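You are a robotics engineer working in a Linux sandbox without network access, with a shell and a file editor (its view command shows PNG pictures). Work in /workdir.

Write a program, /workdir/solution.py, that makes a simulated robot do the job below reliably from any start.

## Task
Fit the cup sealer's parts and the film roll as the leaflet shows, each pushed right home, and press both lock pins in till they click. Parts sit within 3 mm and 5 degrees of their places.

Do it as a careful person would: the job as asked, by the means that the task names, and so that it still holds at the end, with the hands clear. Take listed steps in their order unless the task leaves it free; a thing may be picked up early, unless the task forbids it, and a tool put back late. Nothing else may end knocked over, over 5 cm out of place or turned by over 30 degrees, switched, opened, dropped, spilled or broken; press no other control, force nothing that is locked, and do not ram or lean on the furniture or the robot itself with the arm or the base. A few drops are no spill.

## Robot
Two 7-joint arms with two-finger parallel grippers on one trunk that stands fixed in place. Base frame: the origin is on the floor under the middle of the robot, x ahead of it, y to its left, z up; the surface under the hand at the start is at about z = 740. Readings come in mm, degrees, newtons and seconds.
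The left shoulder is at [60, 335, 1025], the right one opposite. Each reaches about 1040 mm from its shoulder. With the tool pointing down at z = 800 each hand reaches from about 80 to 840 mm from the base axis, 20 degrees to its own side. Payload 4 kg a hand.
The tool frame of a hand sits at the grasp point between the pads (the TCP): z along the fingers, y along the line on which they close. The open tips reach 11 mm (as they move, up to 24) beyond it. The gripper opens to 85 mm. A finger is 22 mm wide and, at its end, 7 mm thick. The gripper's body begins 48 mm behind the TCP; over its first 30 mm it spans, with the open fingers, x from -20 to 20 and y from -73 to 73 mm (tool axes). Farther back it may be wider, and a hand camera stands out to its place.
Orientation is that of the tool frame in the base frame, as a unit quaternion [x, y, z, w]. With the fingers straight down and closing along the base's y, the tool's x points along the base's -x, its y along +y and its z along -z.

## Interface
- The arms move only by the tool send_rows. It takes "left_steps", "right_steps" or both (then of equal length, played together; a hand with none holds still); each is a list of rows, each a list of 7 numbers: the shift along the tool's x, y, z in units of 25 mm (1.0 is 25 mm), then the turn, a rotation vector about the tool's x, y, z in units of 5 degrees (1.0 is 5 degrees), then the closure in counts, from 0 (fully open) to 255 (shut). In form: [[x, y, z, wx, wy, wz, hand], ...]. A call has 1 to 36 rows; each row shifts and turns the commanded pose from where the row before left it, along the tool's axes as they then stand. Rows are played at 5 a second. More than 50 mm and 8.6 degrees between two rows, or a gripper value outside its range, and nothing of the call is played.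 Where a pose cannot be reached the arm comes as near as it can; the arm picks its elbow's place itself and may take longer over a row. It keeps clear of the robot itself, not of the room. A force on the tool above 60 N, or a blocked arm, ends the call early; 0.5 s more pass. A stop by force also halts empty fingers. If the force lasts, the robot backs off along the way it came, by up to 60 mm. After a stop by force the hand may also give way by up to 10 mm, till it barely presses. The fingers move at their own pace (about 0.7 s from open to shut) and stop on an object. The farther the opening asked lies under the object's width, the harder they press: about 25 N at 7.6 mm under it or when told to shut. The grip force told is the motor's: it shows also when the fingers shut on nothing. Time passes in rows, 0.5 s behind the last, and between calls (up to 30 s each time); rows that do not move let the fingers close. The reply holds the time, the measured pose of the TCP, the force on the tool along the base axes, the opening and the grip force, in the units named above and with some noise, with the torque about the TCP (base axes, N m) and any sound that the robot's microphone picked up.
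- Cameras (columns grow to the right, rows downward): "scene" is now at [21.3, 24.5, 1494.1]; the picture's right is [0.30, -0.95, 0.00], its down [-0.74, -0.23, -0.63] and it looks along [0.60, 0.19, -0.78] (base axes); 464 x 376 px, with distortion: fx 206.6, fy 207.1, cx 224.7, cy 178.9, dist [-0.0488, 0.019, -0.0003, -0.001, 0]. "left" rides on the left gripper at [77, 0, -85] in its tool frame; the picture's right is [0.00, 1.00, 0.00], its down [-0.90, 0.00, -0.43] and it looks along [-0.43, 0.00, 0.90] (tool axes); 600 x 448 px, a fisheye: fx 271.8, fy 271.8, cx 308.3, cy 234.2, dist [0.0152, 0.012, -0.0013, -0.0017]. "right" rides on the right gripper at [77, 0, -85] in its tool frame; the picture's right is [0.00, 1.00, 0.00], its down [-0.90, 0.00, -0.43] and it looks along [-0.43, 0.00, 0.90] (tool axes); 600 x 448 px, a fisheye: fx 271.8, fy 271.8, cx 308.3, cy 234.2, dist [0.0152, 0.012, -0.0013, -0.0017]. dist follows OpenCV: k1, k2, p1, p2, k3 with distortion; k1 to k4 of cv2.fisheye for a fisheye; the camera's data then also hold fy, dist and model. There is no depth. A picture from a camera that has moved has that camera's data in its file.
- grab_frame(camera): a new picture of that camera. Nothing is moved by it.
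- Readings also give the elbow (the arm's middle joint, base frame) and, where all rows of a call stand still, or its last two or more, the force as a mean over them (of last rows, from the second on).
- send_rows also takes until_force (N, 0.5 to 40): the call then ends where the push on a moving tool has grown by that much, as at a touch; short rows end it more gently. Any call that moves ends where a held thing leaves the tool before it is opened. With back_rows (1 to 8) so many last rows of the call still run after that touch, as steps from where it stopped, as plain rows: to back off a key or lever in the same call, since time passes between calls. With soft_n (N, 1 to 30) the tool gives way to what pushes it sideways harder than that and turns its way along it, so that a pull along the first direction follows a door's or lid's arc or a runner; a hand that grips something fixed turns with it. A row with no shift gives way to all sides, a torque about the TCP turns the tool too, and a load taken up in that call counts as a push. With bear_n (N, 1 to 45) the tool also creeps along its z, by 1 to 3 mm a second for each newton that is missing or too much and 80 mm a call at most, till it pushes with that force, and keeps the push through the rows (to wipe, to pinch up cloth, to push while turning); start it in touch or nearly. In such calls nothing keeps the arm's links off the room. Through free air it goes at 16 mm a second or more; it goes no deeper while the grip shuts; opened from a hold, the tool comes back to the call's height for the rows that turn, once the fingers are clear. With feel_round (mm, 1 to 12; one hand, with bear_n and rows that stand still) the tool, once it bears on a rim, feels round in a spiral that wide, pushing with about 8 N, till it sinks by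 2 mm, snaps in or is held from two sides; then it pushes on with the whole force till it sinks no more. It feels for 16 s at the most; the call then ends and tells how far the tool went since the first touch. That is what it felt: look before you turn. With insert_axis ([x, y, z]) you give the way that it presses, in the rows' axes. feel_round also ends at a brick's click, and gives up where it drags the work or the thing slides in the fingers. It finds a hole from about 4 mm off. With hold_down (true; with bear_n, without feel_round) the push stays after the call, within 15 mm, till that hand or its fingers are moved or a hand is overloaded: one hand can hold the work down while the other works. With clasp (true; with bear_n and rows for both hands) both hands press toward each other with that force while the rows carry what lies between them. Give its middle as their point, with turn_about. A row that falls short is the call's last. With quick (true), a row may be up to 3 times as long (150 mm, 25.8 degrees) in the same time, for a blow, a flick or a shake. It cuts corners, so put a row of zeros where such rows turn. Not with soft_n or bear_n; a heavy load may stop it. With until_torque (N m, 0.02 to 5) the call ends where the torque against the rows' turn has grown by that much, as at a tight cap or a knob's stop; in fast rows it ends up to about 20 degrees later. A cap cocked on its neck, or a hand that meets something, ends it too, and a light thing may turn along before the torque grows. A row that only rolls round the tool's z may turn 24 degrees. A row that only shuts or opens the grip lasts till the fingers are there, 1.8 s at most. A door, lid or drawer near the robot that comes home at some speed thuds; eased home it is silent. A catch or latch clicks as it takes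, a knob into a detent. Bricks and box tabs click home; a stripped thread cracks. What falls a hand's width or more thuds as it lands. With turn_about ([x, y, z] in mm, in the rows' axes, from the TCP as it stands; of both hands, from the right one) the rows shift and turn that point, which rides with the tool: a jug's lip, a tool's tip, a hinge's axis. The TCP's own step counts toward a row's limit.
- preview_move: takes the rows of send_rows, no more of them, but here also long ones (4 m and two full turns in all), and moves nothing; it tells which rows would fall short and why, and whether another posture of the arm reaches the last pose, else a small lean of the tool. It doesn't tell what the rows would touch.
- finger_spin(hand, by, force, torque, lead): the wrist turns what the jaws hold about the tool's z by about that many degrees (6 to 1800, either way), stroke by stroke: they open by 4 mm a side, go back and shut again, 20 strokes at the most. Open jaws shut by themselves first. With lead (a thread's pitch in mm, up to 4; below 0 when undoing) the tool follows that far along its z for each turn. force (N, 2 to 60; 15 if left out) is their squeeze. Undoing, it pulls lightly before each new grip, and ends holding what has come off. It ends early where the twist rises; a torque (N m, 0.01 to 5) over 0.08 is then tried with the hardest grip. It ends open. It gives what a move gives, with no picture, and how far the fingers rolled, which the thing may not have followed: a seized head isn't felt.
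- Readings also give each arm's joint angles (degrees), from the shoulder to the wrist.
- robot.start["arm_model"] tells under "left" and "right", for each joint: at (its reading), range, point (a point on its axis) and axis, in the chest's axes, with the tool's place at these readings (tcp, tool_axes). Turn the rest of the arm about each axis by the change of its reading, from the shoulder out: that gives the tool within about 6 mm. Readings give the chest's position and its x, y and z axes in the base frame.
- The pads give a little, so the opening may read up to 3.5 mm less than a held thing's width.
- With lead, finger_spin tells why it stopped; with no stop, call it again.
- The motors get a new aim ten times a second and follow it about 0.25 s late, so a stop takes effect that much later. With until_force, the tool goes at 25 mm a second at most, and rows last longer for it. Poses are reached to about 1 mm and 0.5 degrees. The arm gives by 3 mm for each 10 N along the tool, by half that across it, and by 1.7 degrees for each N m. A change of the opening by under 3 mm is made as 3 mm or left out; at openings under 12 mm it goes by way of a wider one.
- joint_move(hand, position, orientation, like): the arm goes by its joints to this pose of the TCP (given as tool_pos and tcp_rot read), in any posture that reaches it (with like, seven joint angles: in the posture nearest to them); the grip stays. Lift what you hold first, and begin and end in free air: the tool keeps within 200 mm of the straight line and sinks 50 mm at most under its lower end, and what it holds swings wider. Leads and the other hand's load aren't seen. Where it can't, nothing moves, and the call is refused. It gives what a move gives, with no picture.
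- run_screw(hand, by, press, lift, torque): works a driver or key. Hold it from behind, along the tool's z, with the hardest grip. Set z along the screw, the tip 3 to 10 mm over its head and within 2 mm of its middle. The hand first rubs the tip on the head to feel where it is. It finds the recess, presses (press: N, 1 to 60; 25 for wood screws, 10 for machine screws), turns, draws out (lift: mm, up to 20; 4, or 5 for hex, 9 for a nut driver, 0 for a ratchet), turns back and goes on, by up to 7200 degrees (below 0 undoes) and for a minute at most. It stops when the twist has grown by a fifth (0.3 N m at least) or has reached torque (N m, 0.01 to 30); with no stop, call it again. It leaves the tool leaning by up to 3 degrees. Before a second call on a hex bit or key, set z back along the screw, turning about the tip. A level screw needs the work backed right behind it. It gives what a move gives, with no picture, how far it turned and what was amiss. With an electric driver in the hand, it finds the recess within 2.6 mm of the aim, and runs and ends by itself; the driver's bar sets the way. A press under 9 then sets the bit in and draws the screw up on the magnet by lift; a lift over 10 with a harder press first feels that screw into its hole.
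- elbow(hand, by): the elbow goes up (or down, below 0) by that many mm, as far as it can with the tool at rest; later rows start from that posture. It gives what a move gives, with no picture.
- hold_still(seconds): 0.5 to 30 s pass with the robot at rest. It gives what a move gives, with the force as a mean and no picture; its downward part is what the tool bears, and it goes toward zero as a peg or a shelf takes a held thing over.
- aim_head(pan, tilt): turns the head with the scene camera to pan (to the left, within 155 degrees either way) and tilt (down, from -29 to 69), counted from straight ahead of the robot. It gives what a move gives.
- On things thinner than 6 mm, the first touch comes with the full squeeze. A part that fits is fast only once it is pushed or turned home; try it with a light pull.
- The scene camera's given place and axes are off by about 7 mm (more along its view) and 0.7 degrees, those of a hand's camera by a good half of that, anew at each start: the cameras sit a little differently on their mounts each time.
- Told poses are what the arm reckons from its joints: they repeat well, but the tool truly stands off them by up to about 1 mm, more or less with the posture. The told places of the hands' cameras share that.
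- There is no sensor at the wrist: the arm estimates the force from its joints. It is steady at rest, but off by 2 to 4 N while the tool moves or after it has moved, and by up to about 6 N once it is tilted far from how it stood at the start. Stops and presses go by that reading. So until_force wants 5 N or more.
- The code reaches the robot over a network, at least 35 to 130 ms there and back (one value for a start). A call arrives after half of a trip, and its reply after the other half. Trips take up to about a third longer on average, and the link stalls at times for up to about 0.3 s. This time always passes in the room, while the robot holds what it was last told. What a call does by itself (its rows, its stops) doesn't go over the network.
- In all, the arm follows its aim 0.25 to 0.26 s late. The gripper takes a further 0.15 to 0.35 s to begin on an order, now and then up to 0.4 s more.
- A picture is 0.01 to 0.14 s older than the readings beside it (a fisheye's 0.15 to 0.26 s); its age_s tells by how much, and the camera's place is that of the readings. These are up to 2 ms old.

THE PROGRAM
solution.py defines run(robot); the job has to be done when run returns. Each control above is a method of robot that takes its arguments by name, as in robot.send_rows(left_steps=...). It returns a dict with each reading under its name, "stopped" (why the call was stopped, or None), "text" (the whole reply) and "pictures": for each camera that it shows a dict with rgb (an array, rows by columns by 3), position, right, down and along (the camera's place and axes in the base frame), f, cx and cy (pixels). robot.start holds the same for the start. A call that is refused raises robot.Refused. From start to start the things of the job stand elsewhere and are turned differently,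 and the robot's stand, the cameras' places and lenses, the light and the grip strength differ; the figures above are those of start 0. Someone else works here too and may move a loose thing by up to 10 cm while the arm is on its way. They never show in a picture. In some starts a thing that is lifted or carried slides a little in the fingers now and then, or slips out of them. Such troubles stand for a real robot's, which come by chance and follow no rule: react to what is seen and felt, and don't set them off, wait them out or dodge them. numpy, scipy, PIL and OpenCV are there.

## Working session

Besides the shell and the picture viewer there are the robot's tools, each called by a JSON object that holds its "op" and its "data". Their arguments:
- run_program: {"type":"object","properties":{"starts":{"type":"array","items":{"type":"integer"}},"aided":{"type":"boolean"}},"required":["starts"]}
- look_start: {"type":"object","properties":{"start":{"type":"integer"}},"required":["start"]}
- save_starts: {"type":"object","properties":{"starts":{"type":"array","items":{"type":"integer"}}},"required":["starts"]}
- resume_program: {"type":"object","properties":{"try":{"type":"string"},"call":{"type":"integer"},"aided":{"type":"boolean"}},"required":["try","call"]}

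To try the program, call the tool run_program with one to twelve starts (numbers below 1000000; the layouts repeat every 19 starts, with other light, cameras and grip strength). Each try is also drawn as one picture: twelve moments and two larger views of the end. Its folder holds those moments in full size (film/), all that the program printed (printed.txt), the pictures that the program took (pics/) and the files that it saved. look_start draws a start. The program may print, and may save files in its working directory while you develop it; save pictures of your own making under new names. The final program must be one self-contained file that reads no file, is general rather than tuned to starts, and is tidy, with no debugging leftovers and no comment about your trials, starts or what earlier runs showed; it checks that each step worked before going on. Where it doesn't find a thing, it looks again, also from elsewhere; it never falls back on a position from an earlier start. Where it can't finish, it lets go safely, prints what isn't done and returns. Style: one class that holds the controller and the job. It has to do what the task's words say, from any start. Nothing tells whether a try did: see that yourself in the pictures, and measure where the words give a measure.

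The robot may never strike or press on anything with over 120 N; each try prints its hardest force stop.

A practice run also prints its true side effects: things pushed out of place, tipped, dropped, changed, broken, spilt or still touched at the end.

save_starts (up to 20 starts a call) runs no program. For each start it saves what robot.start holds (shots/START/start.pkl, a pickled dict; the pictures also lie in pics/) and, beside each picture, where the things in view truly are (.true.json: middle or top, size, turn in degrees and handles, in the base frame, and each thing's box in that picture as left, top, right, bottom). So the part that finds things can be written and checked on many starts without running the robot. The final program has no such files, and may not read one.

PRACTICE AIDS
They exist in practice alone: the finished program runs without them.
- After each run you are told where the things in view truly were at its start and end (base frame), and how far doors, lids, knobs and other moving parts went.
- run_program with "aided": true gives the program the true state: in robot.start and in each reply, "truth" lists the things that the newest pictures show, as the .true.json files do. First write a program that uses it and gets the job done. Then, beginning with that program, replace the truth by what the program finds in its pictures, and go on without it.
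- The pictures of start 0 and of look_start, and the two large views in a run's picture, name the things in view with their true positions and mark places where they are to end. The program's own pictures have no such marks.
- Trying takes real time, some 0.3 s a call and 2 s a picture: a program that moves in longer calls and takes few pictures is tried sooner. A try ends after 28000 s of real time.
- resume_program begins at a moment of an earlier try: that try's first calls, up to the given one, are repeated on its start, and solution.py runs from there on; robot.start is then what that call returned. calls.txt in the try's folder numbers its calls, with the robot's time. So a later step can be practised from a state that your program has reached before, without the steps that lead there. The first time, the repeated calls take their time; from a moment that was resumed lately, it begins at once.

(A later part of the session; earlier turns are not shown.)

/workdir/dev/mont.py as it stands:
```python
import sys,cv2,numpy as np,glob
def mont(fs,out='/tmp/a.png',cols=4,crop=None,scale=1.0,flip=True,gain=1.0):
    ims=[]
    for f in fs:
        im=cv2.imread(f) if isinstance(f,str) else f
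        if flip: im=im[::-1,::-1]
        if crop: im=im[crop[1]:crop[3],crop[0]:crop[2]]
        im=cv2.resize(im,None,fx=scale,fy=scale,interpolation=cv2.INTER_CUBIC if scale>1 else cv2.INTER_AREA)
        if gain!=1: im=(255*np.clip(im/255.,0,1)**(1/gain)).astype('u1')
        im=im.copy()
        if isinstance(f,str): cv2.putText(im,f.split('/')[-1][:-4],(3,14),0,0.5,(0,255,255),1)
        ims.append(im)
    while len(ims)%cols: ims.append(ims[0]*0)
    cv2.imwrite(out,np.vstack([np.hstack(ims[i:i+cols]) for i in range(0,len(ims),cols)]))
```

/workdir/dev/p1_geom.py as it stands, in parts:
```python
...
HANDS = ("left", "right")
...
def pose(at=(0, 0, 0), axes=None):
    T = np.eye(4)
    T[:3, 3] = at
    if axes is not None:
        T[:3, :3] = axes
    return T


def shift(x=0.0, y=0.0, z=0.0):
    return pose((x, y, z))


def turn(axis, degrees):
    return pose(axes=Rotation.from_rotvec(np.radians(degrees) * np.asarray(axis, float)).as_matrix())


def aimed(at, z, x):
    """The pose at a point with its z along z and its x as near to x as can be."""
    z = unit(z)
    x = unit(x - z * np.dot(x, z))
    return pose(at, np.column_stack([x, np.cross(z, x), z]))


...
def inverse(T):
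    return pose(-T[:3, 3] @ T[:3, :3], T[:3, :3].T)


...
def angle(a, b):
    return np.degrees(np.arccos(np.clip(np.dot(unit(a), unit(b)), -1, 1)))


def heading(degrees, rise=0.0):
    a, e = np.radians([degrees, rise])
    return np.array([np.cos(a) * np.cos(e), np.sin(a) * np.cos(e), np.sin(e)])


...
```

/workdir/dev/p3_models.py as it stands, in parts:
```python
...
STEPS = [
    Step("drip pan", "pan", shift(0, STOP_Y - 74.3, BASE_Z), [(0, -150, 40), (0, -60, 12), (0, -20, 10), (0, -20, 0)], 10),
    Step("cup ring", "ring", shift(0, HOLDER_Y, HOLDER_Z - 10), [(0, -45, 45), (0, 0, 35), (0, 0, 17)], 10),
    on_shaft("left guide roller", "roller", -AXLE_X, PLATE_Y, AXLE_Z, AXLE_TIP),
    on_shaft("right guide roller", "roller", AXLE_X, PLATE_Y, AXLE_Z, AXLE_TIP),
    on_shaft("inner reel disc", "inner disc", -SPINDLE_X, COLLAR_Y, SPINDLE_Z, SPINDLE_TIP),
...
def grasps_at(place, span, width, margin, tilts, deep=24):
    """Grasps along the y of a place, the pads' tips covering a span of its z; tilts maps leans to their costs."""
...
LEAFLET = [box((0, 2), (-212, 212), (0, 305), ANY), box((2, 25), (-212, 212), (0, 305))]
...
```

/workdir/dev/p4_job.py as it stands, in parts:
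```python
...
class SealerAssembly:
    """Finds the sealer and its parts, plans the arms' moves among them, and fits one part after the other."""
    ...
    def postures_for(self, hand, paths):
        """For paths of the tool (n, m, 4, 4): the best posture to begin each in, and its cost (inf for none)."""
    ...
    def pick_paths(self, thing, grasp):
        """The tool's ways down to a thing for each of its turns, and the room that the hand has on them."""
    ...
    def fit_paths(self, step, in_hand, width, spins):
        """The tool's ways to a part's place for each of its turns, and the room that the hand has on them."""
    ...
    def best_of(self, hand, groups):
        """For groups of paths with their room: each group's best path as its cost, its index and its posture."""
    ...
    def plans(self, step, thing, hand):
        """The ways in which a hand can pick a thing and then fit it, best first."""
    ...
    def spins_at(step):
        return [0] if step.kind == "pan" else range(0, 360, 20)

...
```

```bash
cd /workdir/dev; cat > mk.sh <<'E'
#!/bin/bash
cd /workdir/dev; cat p1_geom.py p2_vis.py p3_models.py p4_job.py "$@" > ../solution.py; python -m py_compile ../solution.py && rm -rf ../__pycache__
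E
chmod +x mk.sh
cat > off.py <<'E'
import json,pickle,sys,time
exec(''.join(open(f'/workdir/dev/{f}.py').read() for f in ('p1_geom','p2_vis','p3_models','p4_job')))
np.set_printoptions(precision=1,suppress=True,linewidth=170)
KIND={'cup sealer':'sealer','drip pan':'pan','cup ring':'ring','guide roller':'roller','inner reel disc':'inner disc','sealing film roll':'roll','outer reel disc':'outer disc','take-up spool':'spool','lock pin':'pin'}
def truth(s):
    seen={}
    for c in ['scene','left','right']:
        for t in json.load(open(f'/workdir/shots/{s}/pics/000_{c}.true.json'))['things']: seen[(t['name'],tuple(t['centre']))]=t
    out=[]
    for t in seen.values():
        if t['name'] not in KIND: continue
        c=t['centre']; T=pose((c[0],c[1],t['foot_top_z'][0]))@turn(Z,t['yaw'])
        if t['tilt']>45: T=pose(c)@turn(Z,t['yaw']-90)@turn(Y,90)@shift(0,0,-22.5)
        out.append((KIND[t['name']],T))
    return out
def world(s):
    st=pickle.load(open(f'/workdir/shots/{s}/start.pkl','rb')); j=SealerAssembly(SimpleNamespace(start=dict(st))); tr=truth(s)
    j.sealer=[T for k,T in tr if k=='sealer'][0]; j.loose=[SimpleNamespace(kind=k,pose=T) for k,T in tr if k!='sealer']
    r=min([T for k,T in tr if k=='roller'],key=lambda T:T[1,3]); j.fixtures=[(LEAFLET,pose((r[0,3]+89,r[1,3]+672,740))@turn(Y,27))]
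    return j
if __name__=='__main__':
  for s in map(int,sys.argv[1:]):
    j=world(s); print('layout',s,j.sealer[:2,3],np.degrees(np.arctan2(j.sealer[1,0],j.sealer[0,0])).round())
    for h,sd in zip(HANDS,(1,-1)):
        q,c=j.postures_for(h,np.array([aimed((330,sd*560,1180),-Z,heading(a)) for a in range(0,360,45)])[:,None]); j.now[h+'_joint angles']=q[c.argmin()]
    for step in STEPS:
        t0=time.time(); o=[]; txt=''
        for th in [t for t in j.loose if t.kind==step.kind]:
            for h in HANDS:
                p=j.plans(step,th,h); o+=[(a,th) for a in p]; txt+=f' {h[0]}:{len(p)}'
        if not o: print('  ',step.name,'NONE',txt); th=([t for t in j.loose if t.kind==step.kind] or [None])[0]
        else:
            p,th=min(o,key=lambda a:a[0].cost); g=p.grasp.pose
            print(f'   {step.name:20s} {p.hand:5s} cost {p.cost:.0f} tilt {angle(g[:3,2],-Z):.0f} cam {"up" if g[2,0]>0.01 else "dn"} {txt} {time.time()-t0:.1f}s')
        j.loose=[t for t in j.loose if t is not th]; j.fitted.append(SimpleNamespace(kind=step.kind,pose=step.home))
E
export OMP_NUM_THREADS=1 OPENBLAS_NUM_THREADS=1; (python off.py 1 0 > /tmp/o1.txt 2>&1 & python off.py 11 5 > /tmp/o2.txt 2>&1; wait); cat /tmp/o1.txt /tmp/o2.txt
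```

```text
layout 1 [477.  -2.] -94.0
   drip pan             left  cost 117 tilt 25 cam up  l:3 r:0 0.2s
   cup ring             right cost 77 tilt 0 cam dn  l:4 r:6 2.2s
   left guide roller    right cost 118 tilt 30 cam dn  l:0 r:1 l:0 r:1 3.8s
   right guide roller   left  cost 104 tilt 30 cam dn  l:1 r:0 2.3s
   inner reel disc      left  cost 94 tilt 75 cam up  l:1 r:0 0.6s
   film roll NONE  l:0 r:0
   outer reel disc      left  cost 86 tilt 30 cam up  l:6 r:6 2.3s
   take-up spool        right cost 70 tilt 60 cam up  l:7 r:7 2.4s
   left lock pin        left  cost 66 tilt 15 cam dn  l:11 r:11 l:2 r:4 4.7s
   right lock pin       left  cost 119 tilt 75 cam dn  l:2 r:4 1.0s
layout 0 [523. 112.] 176.0
   drip pan             left  cost 87 tilt 25 cam up  l:6 r:0 0.4s
   cup ring             left  cost 76 tilt 0 cam dn  l:6 r:1 2.3s
   left guide roller NONE  l:0 r:0 l:0 r:0
   right guide roller   left  cost 98 tilt 30 cam dn  l:1 r:0 2.3s
   inner reel disc NONE  l:0 r:0
   film roll NONE  l:0 r:0
   outer reel disc      left  cost 59 tilt 15 cam dn  l:5 r:0 2.0s
   take-up spool        left  cost 51 tilt 45 cam dn  l:9 r:0 2.9s
   left lock pin        left  cost 77 tilt 15 cam up  l:9 r:0 l:8 r:0 5.6s
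   right lock pin       left  cost 50 tilt 30 cam dn  l:9 r:9 3.3s
layout 11 [475. 101.] 1.0
   drip pan             right cost 108 tilt 15 cam up  l:0 r:1 0.3s
   cup ring             right cost 67 tilt 0 cam dn  l:6 r:6 2.7s
   left guide roller    right cost 103 tilt 30 cam dn  l:2 r:1 l:2 r:2 4.8s
   right guide roller   right cost 89 tilt 30 cam dn  l:0 r:1 2.6s
   inner reel disc      left  cost 68 tilt 60 cam up  l:4 r:0 0.6s
   film roll NONE  l:0 r:0
   outer reel disc      right cost 101 tilt 45 cam dn  l:2 r:2 1.8s
   take-up spool        right cost 54 tilt 45 cam dn  l:0 r:6 2.3s
   left lock pin        left  cost 65 tilt 0 cam dn  l:9 r:7 l:5 r:6 4.2s
   right lock pin       left  cost 55 tilt 30 cam up  l:7 r:6 2.0s
layout 5 [478.  54.] -88.0
   drip pan             left  cost 105 tilt 25 cam up  l:3 r:0 0.3s
   cup ring             right cost 70 tilt 0 cam dn  l:6 r:6 2.6s
   left guide roller    right cost 107 tilt 30 cam dn  l:0 r:1 l:0 r:1 3.9s
   right guide roller   left  cost 97 tilt 30 cam dn  l:1 r:1 2.4s
   inner reel disc      left  cost 99 tilt 75 cam up  l:1 r:0 0.7s
   film roll NONE  l:0 r:0
   outer reel disc      left  cost 82 tilt 30 cam up  l:4 r:4 2.0s
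   take-up spool        right cost 61 tilt 45 cam up  l:9 r:7 2.9s
   left lock pin        left  cost 68 tilt 15 cam up  l:10 r:10 l:8 r:10 6.9s
   right lock pin       right cost 55 tilt 15 cam dn  l:8 r:10 3.8s
```

```bash
cd /workdir/dev; cat > diag.py <<'E'
from off import *
s=int(sys.argv[1])
for k in map(int,sys.argv[2:]):
    j=world(s)
    for h,sd in zip(HANDS,(1,-1)):
        q,c=j.postures_for(h,np.array([aimed((330,sd*560,1180),-Z,heading(a)) for a in range(0,360,45)])[:,None]); j.now[h+'_joint angles']=q[c.argmin()]
    for step in STEPS[:k]:
        th=[t for t in j.loose if t.kind==step.kind][0]; j.loose=[t for t in j.loose if t is not th]; j.fitted.append(SimpleNamespace(kind=step.kind,pose=step.home))
    step=STEPS[k]; th=[t for t in j.loose if t.kind==step.kind][0]; print(step.name,th.pose[:3,3])
    for g in GRASPS[step.kind]:
        p=j.pick_paths(th,g); f=j.fit_paths(step,inverse(g.pose),g.width,j.spins_at(step))
        print(f'tilt {angle(g.pose[:3,2],-Z):3.0f} {"up" if g.pose[2,0]>.01 else "dn"} pick room {p[1].max():5.1f} n={(p[1]>6).sum():2d}',*[f'{j.best_of(h,[p])[0][0]:4.0f}' for h in HANDS],f'| fit room {f[1].max():5.1f} n={(f[1]>6).sum():2d}',*[f'{j.best_of(h,[f])[0][0]:4.0f}' for h in HANDS])
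E
export OMP_NUM_THREADS=1 OPENBLAS_NUM_THREADS=1; python diag.py 1 0 2 4 5; python diag.py 0 2 4 5
```

```text
drip pan [ 348. -243.  746.]
tilt  15 dn pick room  18.6 n= 1   35  inf | fit room  -3.6 n= 0  inf  inf
tilt  15 up pick room  18.6 n= 1   41  inf | fit room   8.3 n= 1   68   70
tilt  25 dn pick room  18.7 n= 1   48  inf | fit room   6.9 n= 1   77   74
tilt  25 up pick room  18.7 n= 1   53  inf | fit room  13.0 n= 1   64   65
tilt  35 dn pick room  18.6 n= 1  inf  inf | fit room  13.7 n= 1  inf  inf
tilt  35 up pick room  18.6 n= 1  inf  inf | fit room  13.7 n= 1  inf  inf
tilt  45 dn pick room  15.3 n= 1  inf  inf | fit room  12.5 n= 1  inf  inf
tilt  45 up pick room  18.2 n= 1  inf  inf | fit room  12.5 n= 1  inf  inf
tilt  55 dn pick room  -8.9 n= 0  inf  inf | fit room   6.1 n= 1  inf  inf
tilt  55 up pick room  17.7 n= 1  inf  inf | fit room  10.4 n= 1  inf  inf
left guide roller [ 516. -220.  746.]
tilt  30 dn pick room  25.2 n= 8   42   31 | fit room  13.9 n= 2  inf   79
tilt  30 up pick room  25.2 n= 8   48   26 | fit room   6.0 n= 0  inf  inf
tilt  45 dn pick room  14.8 n= 3   42   41 | fit room  -2.0 n= 0  inf  inf
tilt  45 up pick room  14.8 n= 3   47   36 | fit room  -0.2 n= 0  inf  inf
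tilt  60 dn pick room  13.8 n= 2   47  inf | fit room  -3.1 n= 0  inf  inf
tilt  60 up pick room  13.8 n= 2   53  inf | fit room  -3.1 n= 0  inf  inf
tilt  75 dn pick room  16.4 n= 2   45  inf | fit room   1.6 n= 0  inf  inf
tilt  75 up pick room  16.4 n= 2   50  inf | fit room   1.6 n= 0  inf  inf
tilt  90 dn pick room   6.0 n= 0  inf  inf | fit room   3.6 n= 0  inf  inf
tilt  90 up pick room  19.6 n= 2   57  inf | fit room   3.6 n= 0  inf  inf
inner reel disc [485. 384. 746.]
tilt  45 dn pick room  14.9 n= 4   32  inf | fit room  18.2 n= 4  inf  inf
tilt  45 up pick room  14.9 n= 4   31  inf | fit room -10.8 n= 0  inf  inf
tilt  60 dn pick room   6.5 n= 2   59  inf | fit room  34.9 n= 4  inf   58
tilt  60 up pick room  14.3 n= 4   37  inf | fit room  20.5 n= 5  inf   52
tilt  75 dn pick room -28.1 n= 0  inf  inf | fit room  38.5 n= 4   35  inf
tilt  75 up pick room  13.2 n= 2   47  inf | fit room  38.5 n= 5   43  inf
tilt  90 dn pick room -60.0 n= 0  inf  inf | fit room  37.8 n= 4   26  inf
tilt  90 up pick room -14.0 n= 0  inf  inf | fit room  37.8 n= 4   37  inf
film roll [402. 263. 746.]
tilt  55 up pick room  -1.0 n= 0  inf  inf | fit room  13.6 n=12   41   48
tilt  55 dn pick room  -1.0 n= 0  inf  inf | fit room  13.6 n= 8   57   65
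tilt  45 up pick room  -1.0 n= 0  inf  inf | fit room   9.5 n=12   59   59
tilt  45 dn pick room  -1.0 n= 0  inf  inf | fit room   9.5 n=10   64   65
tilt  35 up pick room  37.8 n=17   20   33 | fit room   4.4 n= 0  inf  inf
tilt  35 dn pick room  37.8 n=14   25   37 | fit room   4.4 n= 0  inf  inf
tilt  25 up pick room  40.0 n=18   20   33 | fit room  -0.9 n= 0  inf  inf
tilt  25 dn pick room  40.0 n=15   25   36 | fit room  -0.9 n= 0  inf  inf
tilt  25 dn pick room  40.0 n=16   23   35 | fit room  -0.9 n= 0  inf  inf
tilt  25 up pick room  40.0 n=18   19   34 | fit room  -0.9 n= 0  inf  inf
tilt  35 dn pick room  37.8 n=15   23   37 | fit room   4.4 n= 0  inf  inf
tilt  35 up pick room  37.8 n=16   21   41 | fit room   4.4 n= 0  inf  inf
tilt  45 dn pick room  -1.0 n= 0  inf  inf | fit room   9.5 n=10   61   65
tilt  45 up pick room  -1.0 n= 0  inf  inf | fit room   9.5 n=11   55   58
tilt  55 dn pick room  -1.0 n= 0  inf  inf | fit room  13.6 n= 8   41   50
tilt  55 up pick room  -1.0 n= 0  inf  inf | fit room  13.6 n=11   36   44
left guide roller [ 516. -120.  746.]
tilt  30 dn pick room  25.2 n= 9   29   27 | fit room   5.2 n= 0  inf  inf
tilt  30 up pick room  25.2 n=10   35   23 | fit room   5.2 n= 0  inf  inf
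tilt  45 dn pick room  15.1 n= 4   37   35 | fit room  -2.0 n= 0  inf  inf
tilt  45 up pick room  15.1 n= 5   42   32 | fit room  -0.4 n= 0  inf  inf
tilt  60 dn pick room  13.8 n= 3   45   50 | fit room -12.5 n= 0  inf  inf
tilt  60 up pick room  13.8 n= 3   50   55 | fit room  -8.6 n= 0  inf  inf
tilt  75 dn pick room  16.4 n= 3   42   60 | fit room -12.5 n= 0  inf  inf
tilt  75 up pick room  16.4 n= 3   50   66 | fit room -15.9 n= 0  inf  inf
tilt  90 dn pick room   6.0 n= 0  inf  inf | fit room -14.0 n= 0  inf  inf
tilt  90 up pick room  19.6 n= 2   55   74 | fit room -14.0 n= 0  inf  inf
inner reel disc [501. 480. 746.]
tilt  45 dn pick room  14.9 n= 2   31  inf | fit room   0.0 n= 0  inf  inf
tilt  45 up pick room  14.9 n= 4   31  inf | fit room -10.8 n= 0  inf  inf
tilt  60 dn pick room   6.5 n= 1   63  inf | fit room   1.6 n= 0  inf  inf
tilt  60 up pick room  14.3 n= 2   37  inf | fit room   1.6 n= 0  inf  inf
tilt  75 dn pick room -28.1 n= 0  inf  inf | fit room   2.8 n= 0  inf  inf
tilt  75 up pick room  13.2 n= 1   49  inf | fit room   2.8 n= 0  inf  inf
tilt  90 dn pick room -60.0 n= 0  inf  inf | fit room  20.7 n= 2  inf  inf
tilt  90 up pick room -14.0 n= 0  inf  inf | fit room  20.7 n= 2  inf  inf
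film roll [416. 360. 746.]
tilt  55 up pick room  -1.0 n= 0  inf  inf | fit room  13.6 n= 7   34  inf
tilt  55 dn pick room  -1.0 n= 0  inf  inf | fit room  13.6 n= 4   43  inf
tilt  45 up pick room  -1.0 n= 0  inf  inf | fit room   9.5 n= 7   45  inf
tilt  45 dn pick room  -1.0 n= 0  inf  inf | fit room   9.5 n= 6   42  inf
tilt  35 up pick room  37.8 n=18   18   35 | fit room   4.4 n= 0  inf  inf
tilt  35 dn pick room  37.8 n=17   24   38 | fit room   4.4 n= 0  inf  inf
tilt  25 up pick room  40.0 n=18   18   37 | fit room  -0.9 n= 0  inf  inf
tilt  25 dn pick room  40.0 n=18   23   43 | fit room  -0.9 n= 0  inf  inf
tilt  25 dn pick room  40.0 n=18   22   37 | fit room  -0.9 n= 0  inf  inf
tilt  25 up pick room  40.0 n=18   20   38 | fit room  -0.9 n= 0  inf  inf
tilt  35 dn pick room  37.8 n=18   22   34 | fit room   4.4 n= 0  inf  inf
tilt  35 up pick room  37.8 n=18   23   36 | fit room   4.4 n= 0  inf  inf
tilt  45 dn pick room  -1.0 n= 0  inf  inf | fit room   9.5 n= 5   44  inf
tilt  45 up pick room  -1.0 n= 0  inf  inf | fit room   9.5 n= 6   45  inf
tilt  55 dn pick room  -1.0 n= 0  inf  inf | fit room  13.6 n= 3   30  inf
tilt  55 up pick room  -1.0 n= 0  inf  inf | fit room  13.6 n= 6   33  inf
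```

```bash
cd /workdir/dev; cat > diag2.py <<'E'
from off import *
import off
def setup(s,k):
    j=world(s)
    for h,sd in zip(HANDS,(1,-1)):
        q,c=j.postures_for(h,np.array([aimed((330,sd*560,1180),-Z,heading(a)) for a in range(0,360,45)])[:,None]); j.now[h+'_joint angles']=q[c.argmin()]
    for step in STEPS[:k]:
        th=[t for t in j.loose if t.kind==step.kind][0]; j.loose=[t for t in j.loose if t is not th]; j.fitted.append(SimpleNamespace(kind=step.kind,pose=step.home))
    step=STEPS[k]; th=[t for t in j.loose if t.kind==step.kind][0]; j.loose=[t for t in j.loose if t is not th]
    return j,step,th
if __name__=='__main__':
  for s,k in [map(int,a.split(',')) for a in sys.argv[1:]]:
    j,step,th=setup(s,k); print(s,step.name)
    for g in grasps_at(pose(),(115,135),17.7,20,{t:0 for t in (0,10,20,30,40,50,65,80)},18):
        f=j.fit_paths(step,inverse(g.pose),g.width-4,range(0,360,10))
        print(f'tilt {angle(g.pose[:3,2],-Z):3.0f} {"up" if g.pose[2,0]>.01 else "dn"}',''.join('.' if r<3 else '-' if r<6 else str(min(int(r)-6,9)) for r in f[1]),*[f'{j.best_of(h,[f])[0][0]:4.0f}' for h in HANDS])
E
export OMP_NUM_THREADS=1 OPENBLAS_NUM_THREADS=1; python diag2.py 1,2 0,2 17,2 11,3
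```

```text
1 left guide roller
tilt   0 dn ....................................  inf  inf
tilt   0 dn ....................................  inf  inf
tilt  10 dn ....................................  inf  inf
tilt  10 up ..........02........................  inf   77
tilt  20 dn .........1555555540.................  inf   66
tilt  20 up .........154-......0-...............  inf   62
tilt  30 dn ........024455555...................  inf   68
tilt  30 up ........0200025553100--.............  inf   66
tilt  40 dn ........1213313-....................   85   67
tilt  40 up ........12....3-.3..................   79   65
tilt  50 dn ....................................  inf  inf
tilt  50 up ......-.............................  inf  inf
tilt  65 dn ....................................  inf  inf
tilt  65 up ....................................  inf  inf
tilt  80 dn ................-...................  inf  inf
tilt  80 up ................-...................  inf  inf
0 left guide roller
tilt   0 dn ....................................  inf  inf
tilt   0 dn ....................................  inf  inf
tilt  10 dn ....................................  inf  inf
tilt  10 up ....................................  inf  inf
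tilt  20 dn .........0..........................   59  inf
tilt  20 up ....................................  inf  inf
tilt  30 dn ........02-.........................   47  inf
tilt  30 up ........02-.........................   53  inf
tilt  40 dn ........121.........................   47  inf
tilt  40 up ........12..........................   53  inf
tilt  50 dn ....................................  inf  inf
tilt  50 up ......-.............................  inf  inf
tilt  65 dn ....................................  inf  inf
tilt  65 up ....................................  inf  inf
tilt  80 dn ....................................  inf  inf
tilt  80 up ....................................  inf  inf
17 left guide roller
tilt   0 dn ....................................  inf  inf
tilt   0 dn ....................................  inf  inf
tilt  10 dn ....................................  inf  inf
tilt  10 up ....................................  inf  inf
tilt  20 dn ....................................  inf  inf
tilt  20 up ....................................  inf  inf
tilt  30 dn ....................................  inf  inf
tilt  30 up ....................................  inf  inf
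tilt  40 dn ....................................  inf  inf
tilt  40 up ....................................  inf  inf
tilt  50 dn ....................................  inf  inf
tilt  50 up ....................................  inf  inf
tilt  65 dn ....................................  inf  inf
tilt  65 up ....................................  inf  inf
tilt  80 dn ....................................  inf  inf
tilt  80 up ....................................  inf  inf
11 right guide roller
tilt   0 dn ....................................  inf  inf
tilt   0 dn ....................................  inf  inf
tilt  10 dn ....................................  inf  inf
tilt  10 up .......20...........................  inf   60
tilt  20 dn 1455555551........................-0  inf   42
tilt  20 up ......-451........................-0  inf   49
tilt  30 dn 13555554420.....................--00  inf   43
tilt  30 up 13555200020.....................--00  inf   52
tilt  40 dn 13.-3133121......................-10  inf   47
tilt  40 up 13.-3....21......................-10  inf   55
tilt  50 dn 13...............................-20  inf  inf
tilt  50 up 13..........-....................-20  inf  inf
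tilt  65 dn 25...............................-11  inf  inf
tilt  65 up 25..............................--11  inf  inf
tilt  80 dn 45-..............................122  inf  inf
tilt  80 up 45-..............................122  inf  inf
```

```bash
cd /workdir/dev; python - <<'E'
from off import *
for s in range(19):
    j=world(s); print(s,j.sealer[:2,3],np.degrees(np.arctan2(j.sealer[1,0],j.sealer[0,0])).round(),'leaflet',j.fixtures[0][1][:2,3],[ (t.kind[:5],t.pose[:2,3].astype(int).tolist()) for t in j.loose if t.kind in('spool','roll','inner disc','pan')])
names=set()
import glob
for f in glob.glob('../shots/*/pics/*.true.json'):
    names|={t['name'] for t in json.load(open(f))['things']}
print(names)
from mont import mont
mont([f'../shots/{s}/pics/000_{c}.png' for s in (0,17) for c in ('left',)],cols=2,scale=1.3,gain=1.3)
E
```

```text
0 [523. 112.] 176.0 leaflet [605. 487.] [('pan', [348, -143]), ('inner', [501, 480]), ('roll', [416, 360]), ('spool', [622, -218])]
1 [477.  -2.] -94.0 leaflet [605. 387.] [('pan', [348, -243]), ('inner', [485, 384]), ('roll', [402, 263]), ('spool', [641, -315])]
2 [582.  89.] -90.0 leaflet [705. 487.] [('pan', [448, -143]), ('inner', [601, 480]), ('roll', [516, 360]), ('spool', [621, -275])]
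3 [533.  66.] -89.0 leaflet [655. 437.] [('pan', [398, -193]), ('inner', [551, 430]), ('roll', [466, 310]), ('spool', [571, -325])]
4 [536.  62.] -90.0 leaflet [655. 437.] [('pan', [398, -193]), ('inner', [551, 430]), ('roll', [466, 310]), ('spool', [722, -350])]
5 [478.  54.] -88.0 leaflet [605. 437.] [('pan', [348, -193]), ('inner', [501, 430]), ('roll', [416, 310]), ('spool', [618, -253])]
6 [682. 108.] -89.0 leaflet [755. 487.] [('pan', [498, -143]), ('inner', [642, 484]), ('roll', [561, 361]), ('spool', [614, -390])]
7 [481.  49.] -93.0 leaflet [605. 437.] [('pan', [348, -193]), ('inner', [501, 430]), ('roll', [416, 310]), ('spool', [542, -427])]
8 [474.  -4.] -91.0 leaflet [605. 387.] [('pan', [354, -245]), ('inner', [501, 380]), ('roll', [416, 260]), ('spool', [521, -375])]
9 [547. 100.] -10.0 leaflet [605. 487.] [('pan', [348, -143]), ('inner', [496, 480]), ('roll', [403, 366]), ('spool', [521, -275])]
10 [490.  50.] -91.0 leaflet [605. 437.] [('pan', [348, -193]), ('inner', [493, 435]), ('roll', [403, 319]), ('spool', [521, -325])]
11 [475. 101.] 1.0 leaflet [655. 487.] [('pan', [398, -143]), ('inner', [551, 480]), ('roll', [466, 360]), ('spool', [768, -271])]
12 [468.  69.] -90.0 leaflet [615. 443.] [('pan', [358, -187]), ('inner', [485, 429]), ('roll', [396, 312]), ('spool', [531, -319])]
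13 [501.  54.] -93.0 leaflet [605. 437.] [('pan', [348, -193]), ('inner', [501, 430]), ('roll', [416, 310]), ('spool', [521, -325])]
14 [484.  99.] -88.0 leaflet [605. 487.] [('pan', [348, -143]), ('inner', [501, 480]), ('roll', [416, 360]), ('spool', [643, -237])]
15 [520.   7.] -86.0 leaflet [655. 387.] [('pan', [398, -243]), ('inner', [551, 380]), ('roll', [466, 260]), ('spool', [716, -374])]
16 [562.  61.] -92.0 leaflet [705. 437.] [('pan', [448, -193]), ('inner', [601, 430]), ('roll', [516, 310]), ('spool', [800, -150])]
17 [663.   0.] -172.0 leaflet [655. 387.] [('pan', [398, -243]), ('inner', [533, 386]), ('roll', [444, 269]), ('spool', [571, -375])]
18 [563.  51.] -89.0 leaflet [705. 437.] [('pan', [448, -193]), ('inner', [595, 433]), ('roll', [509, 313]), ('spool', [789, -349])]
{'drip pan', 'cup sealer', 'left sealer tray', 'outer reel disc', 'cup ring', 'inner reel disc', 'guide roller', 'take-up spool', 'lock pin', 'sealing film roll', 'right sealer tray'}
```

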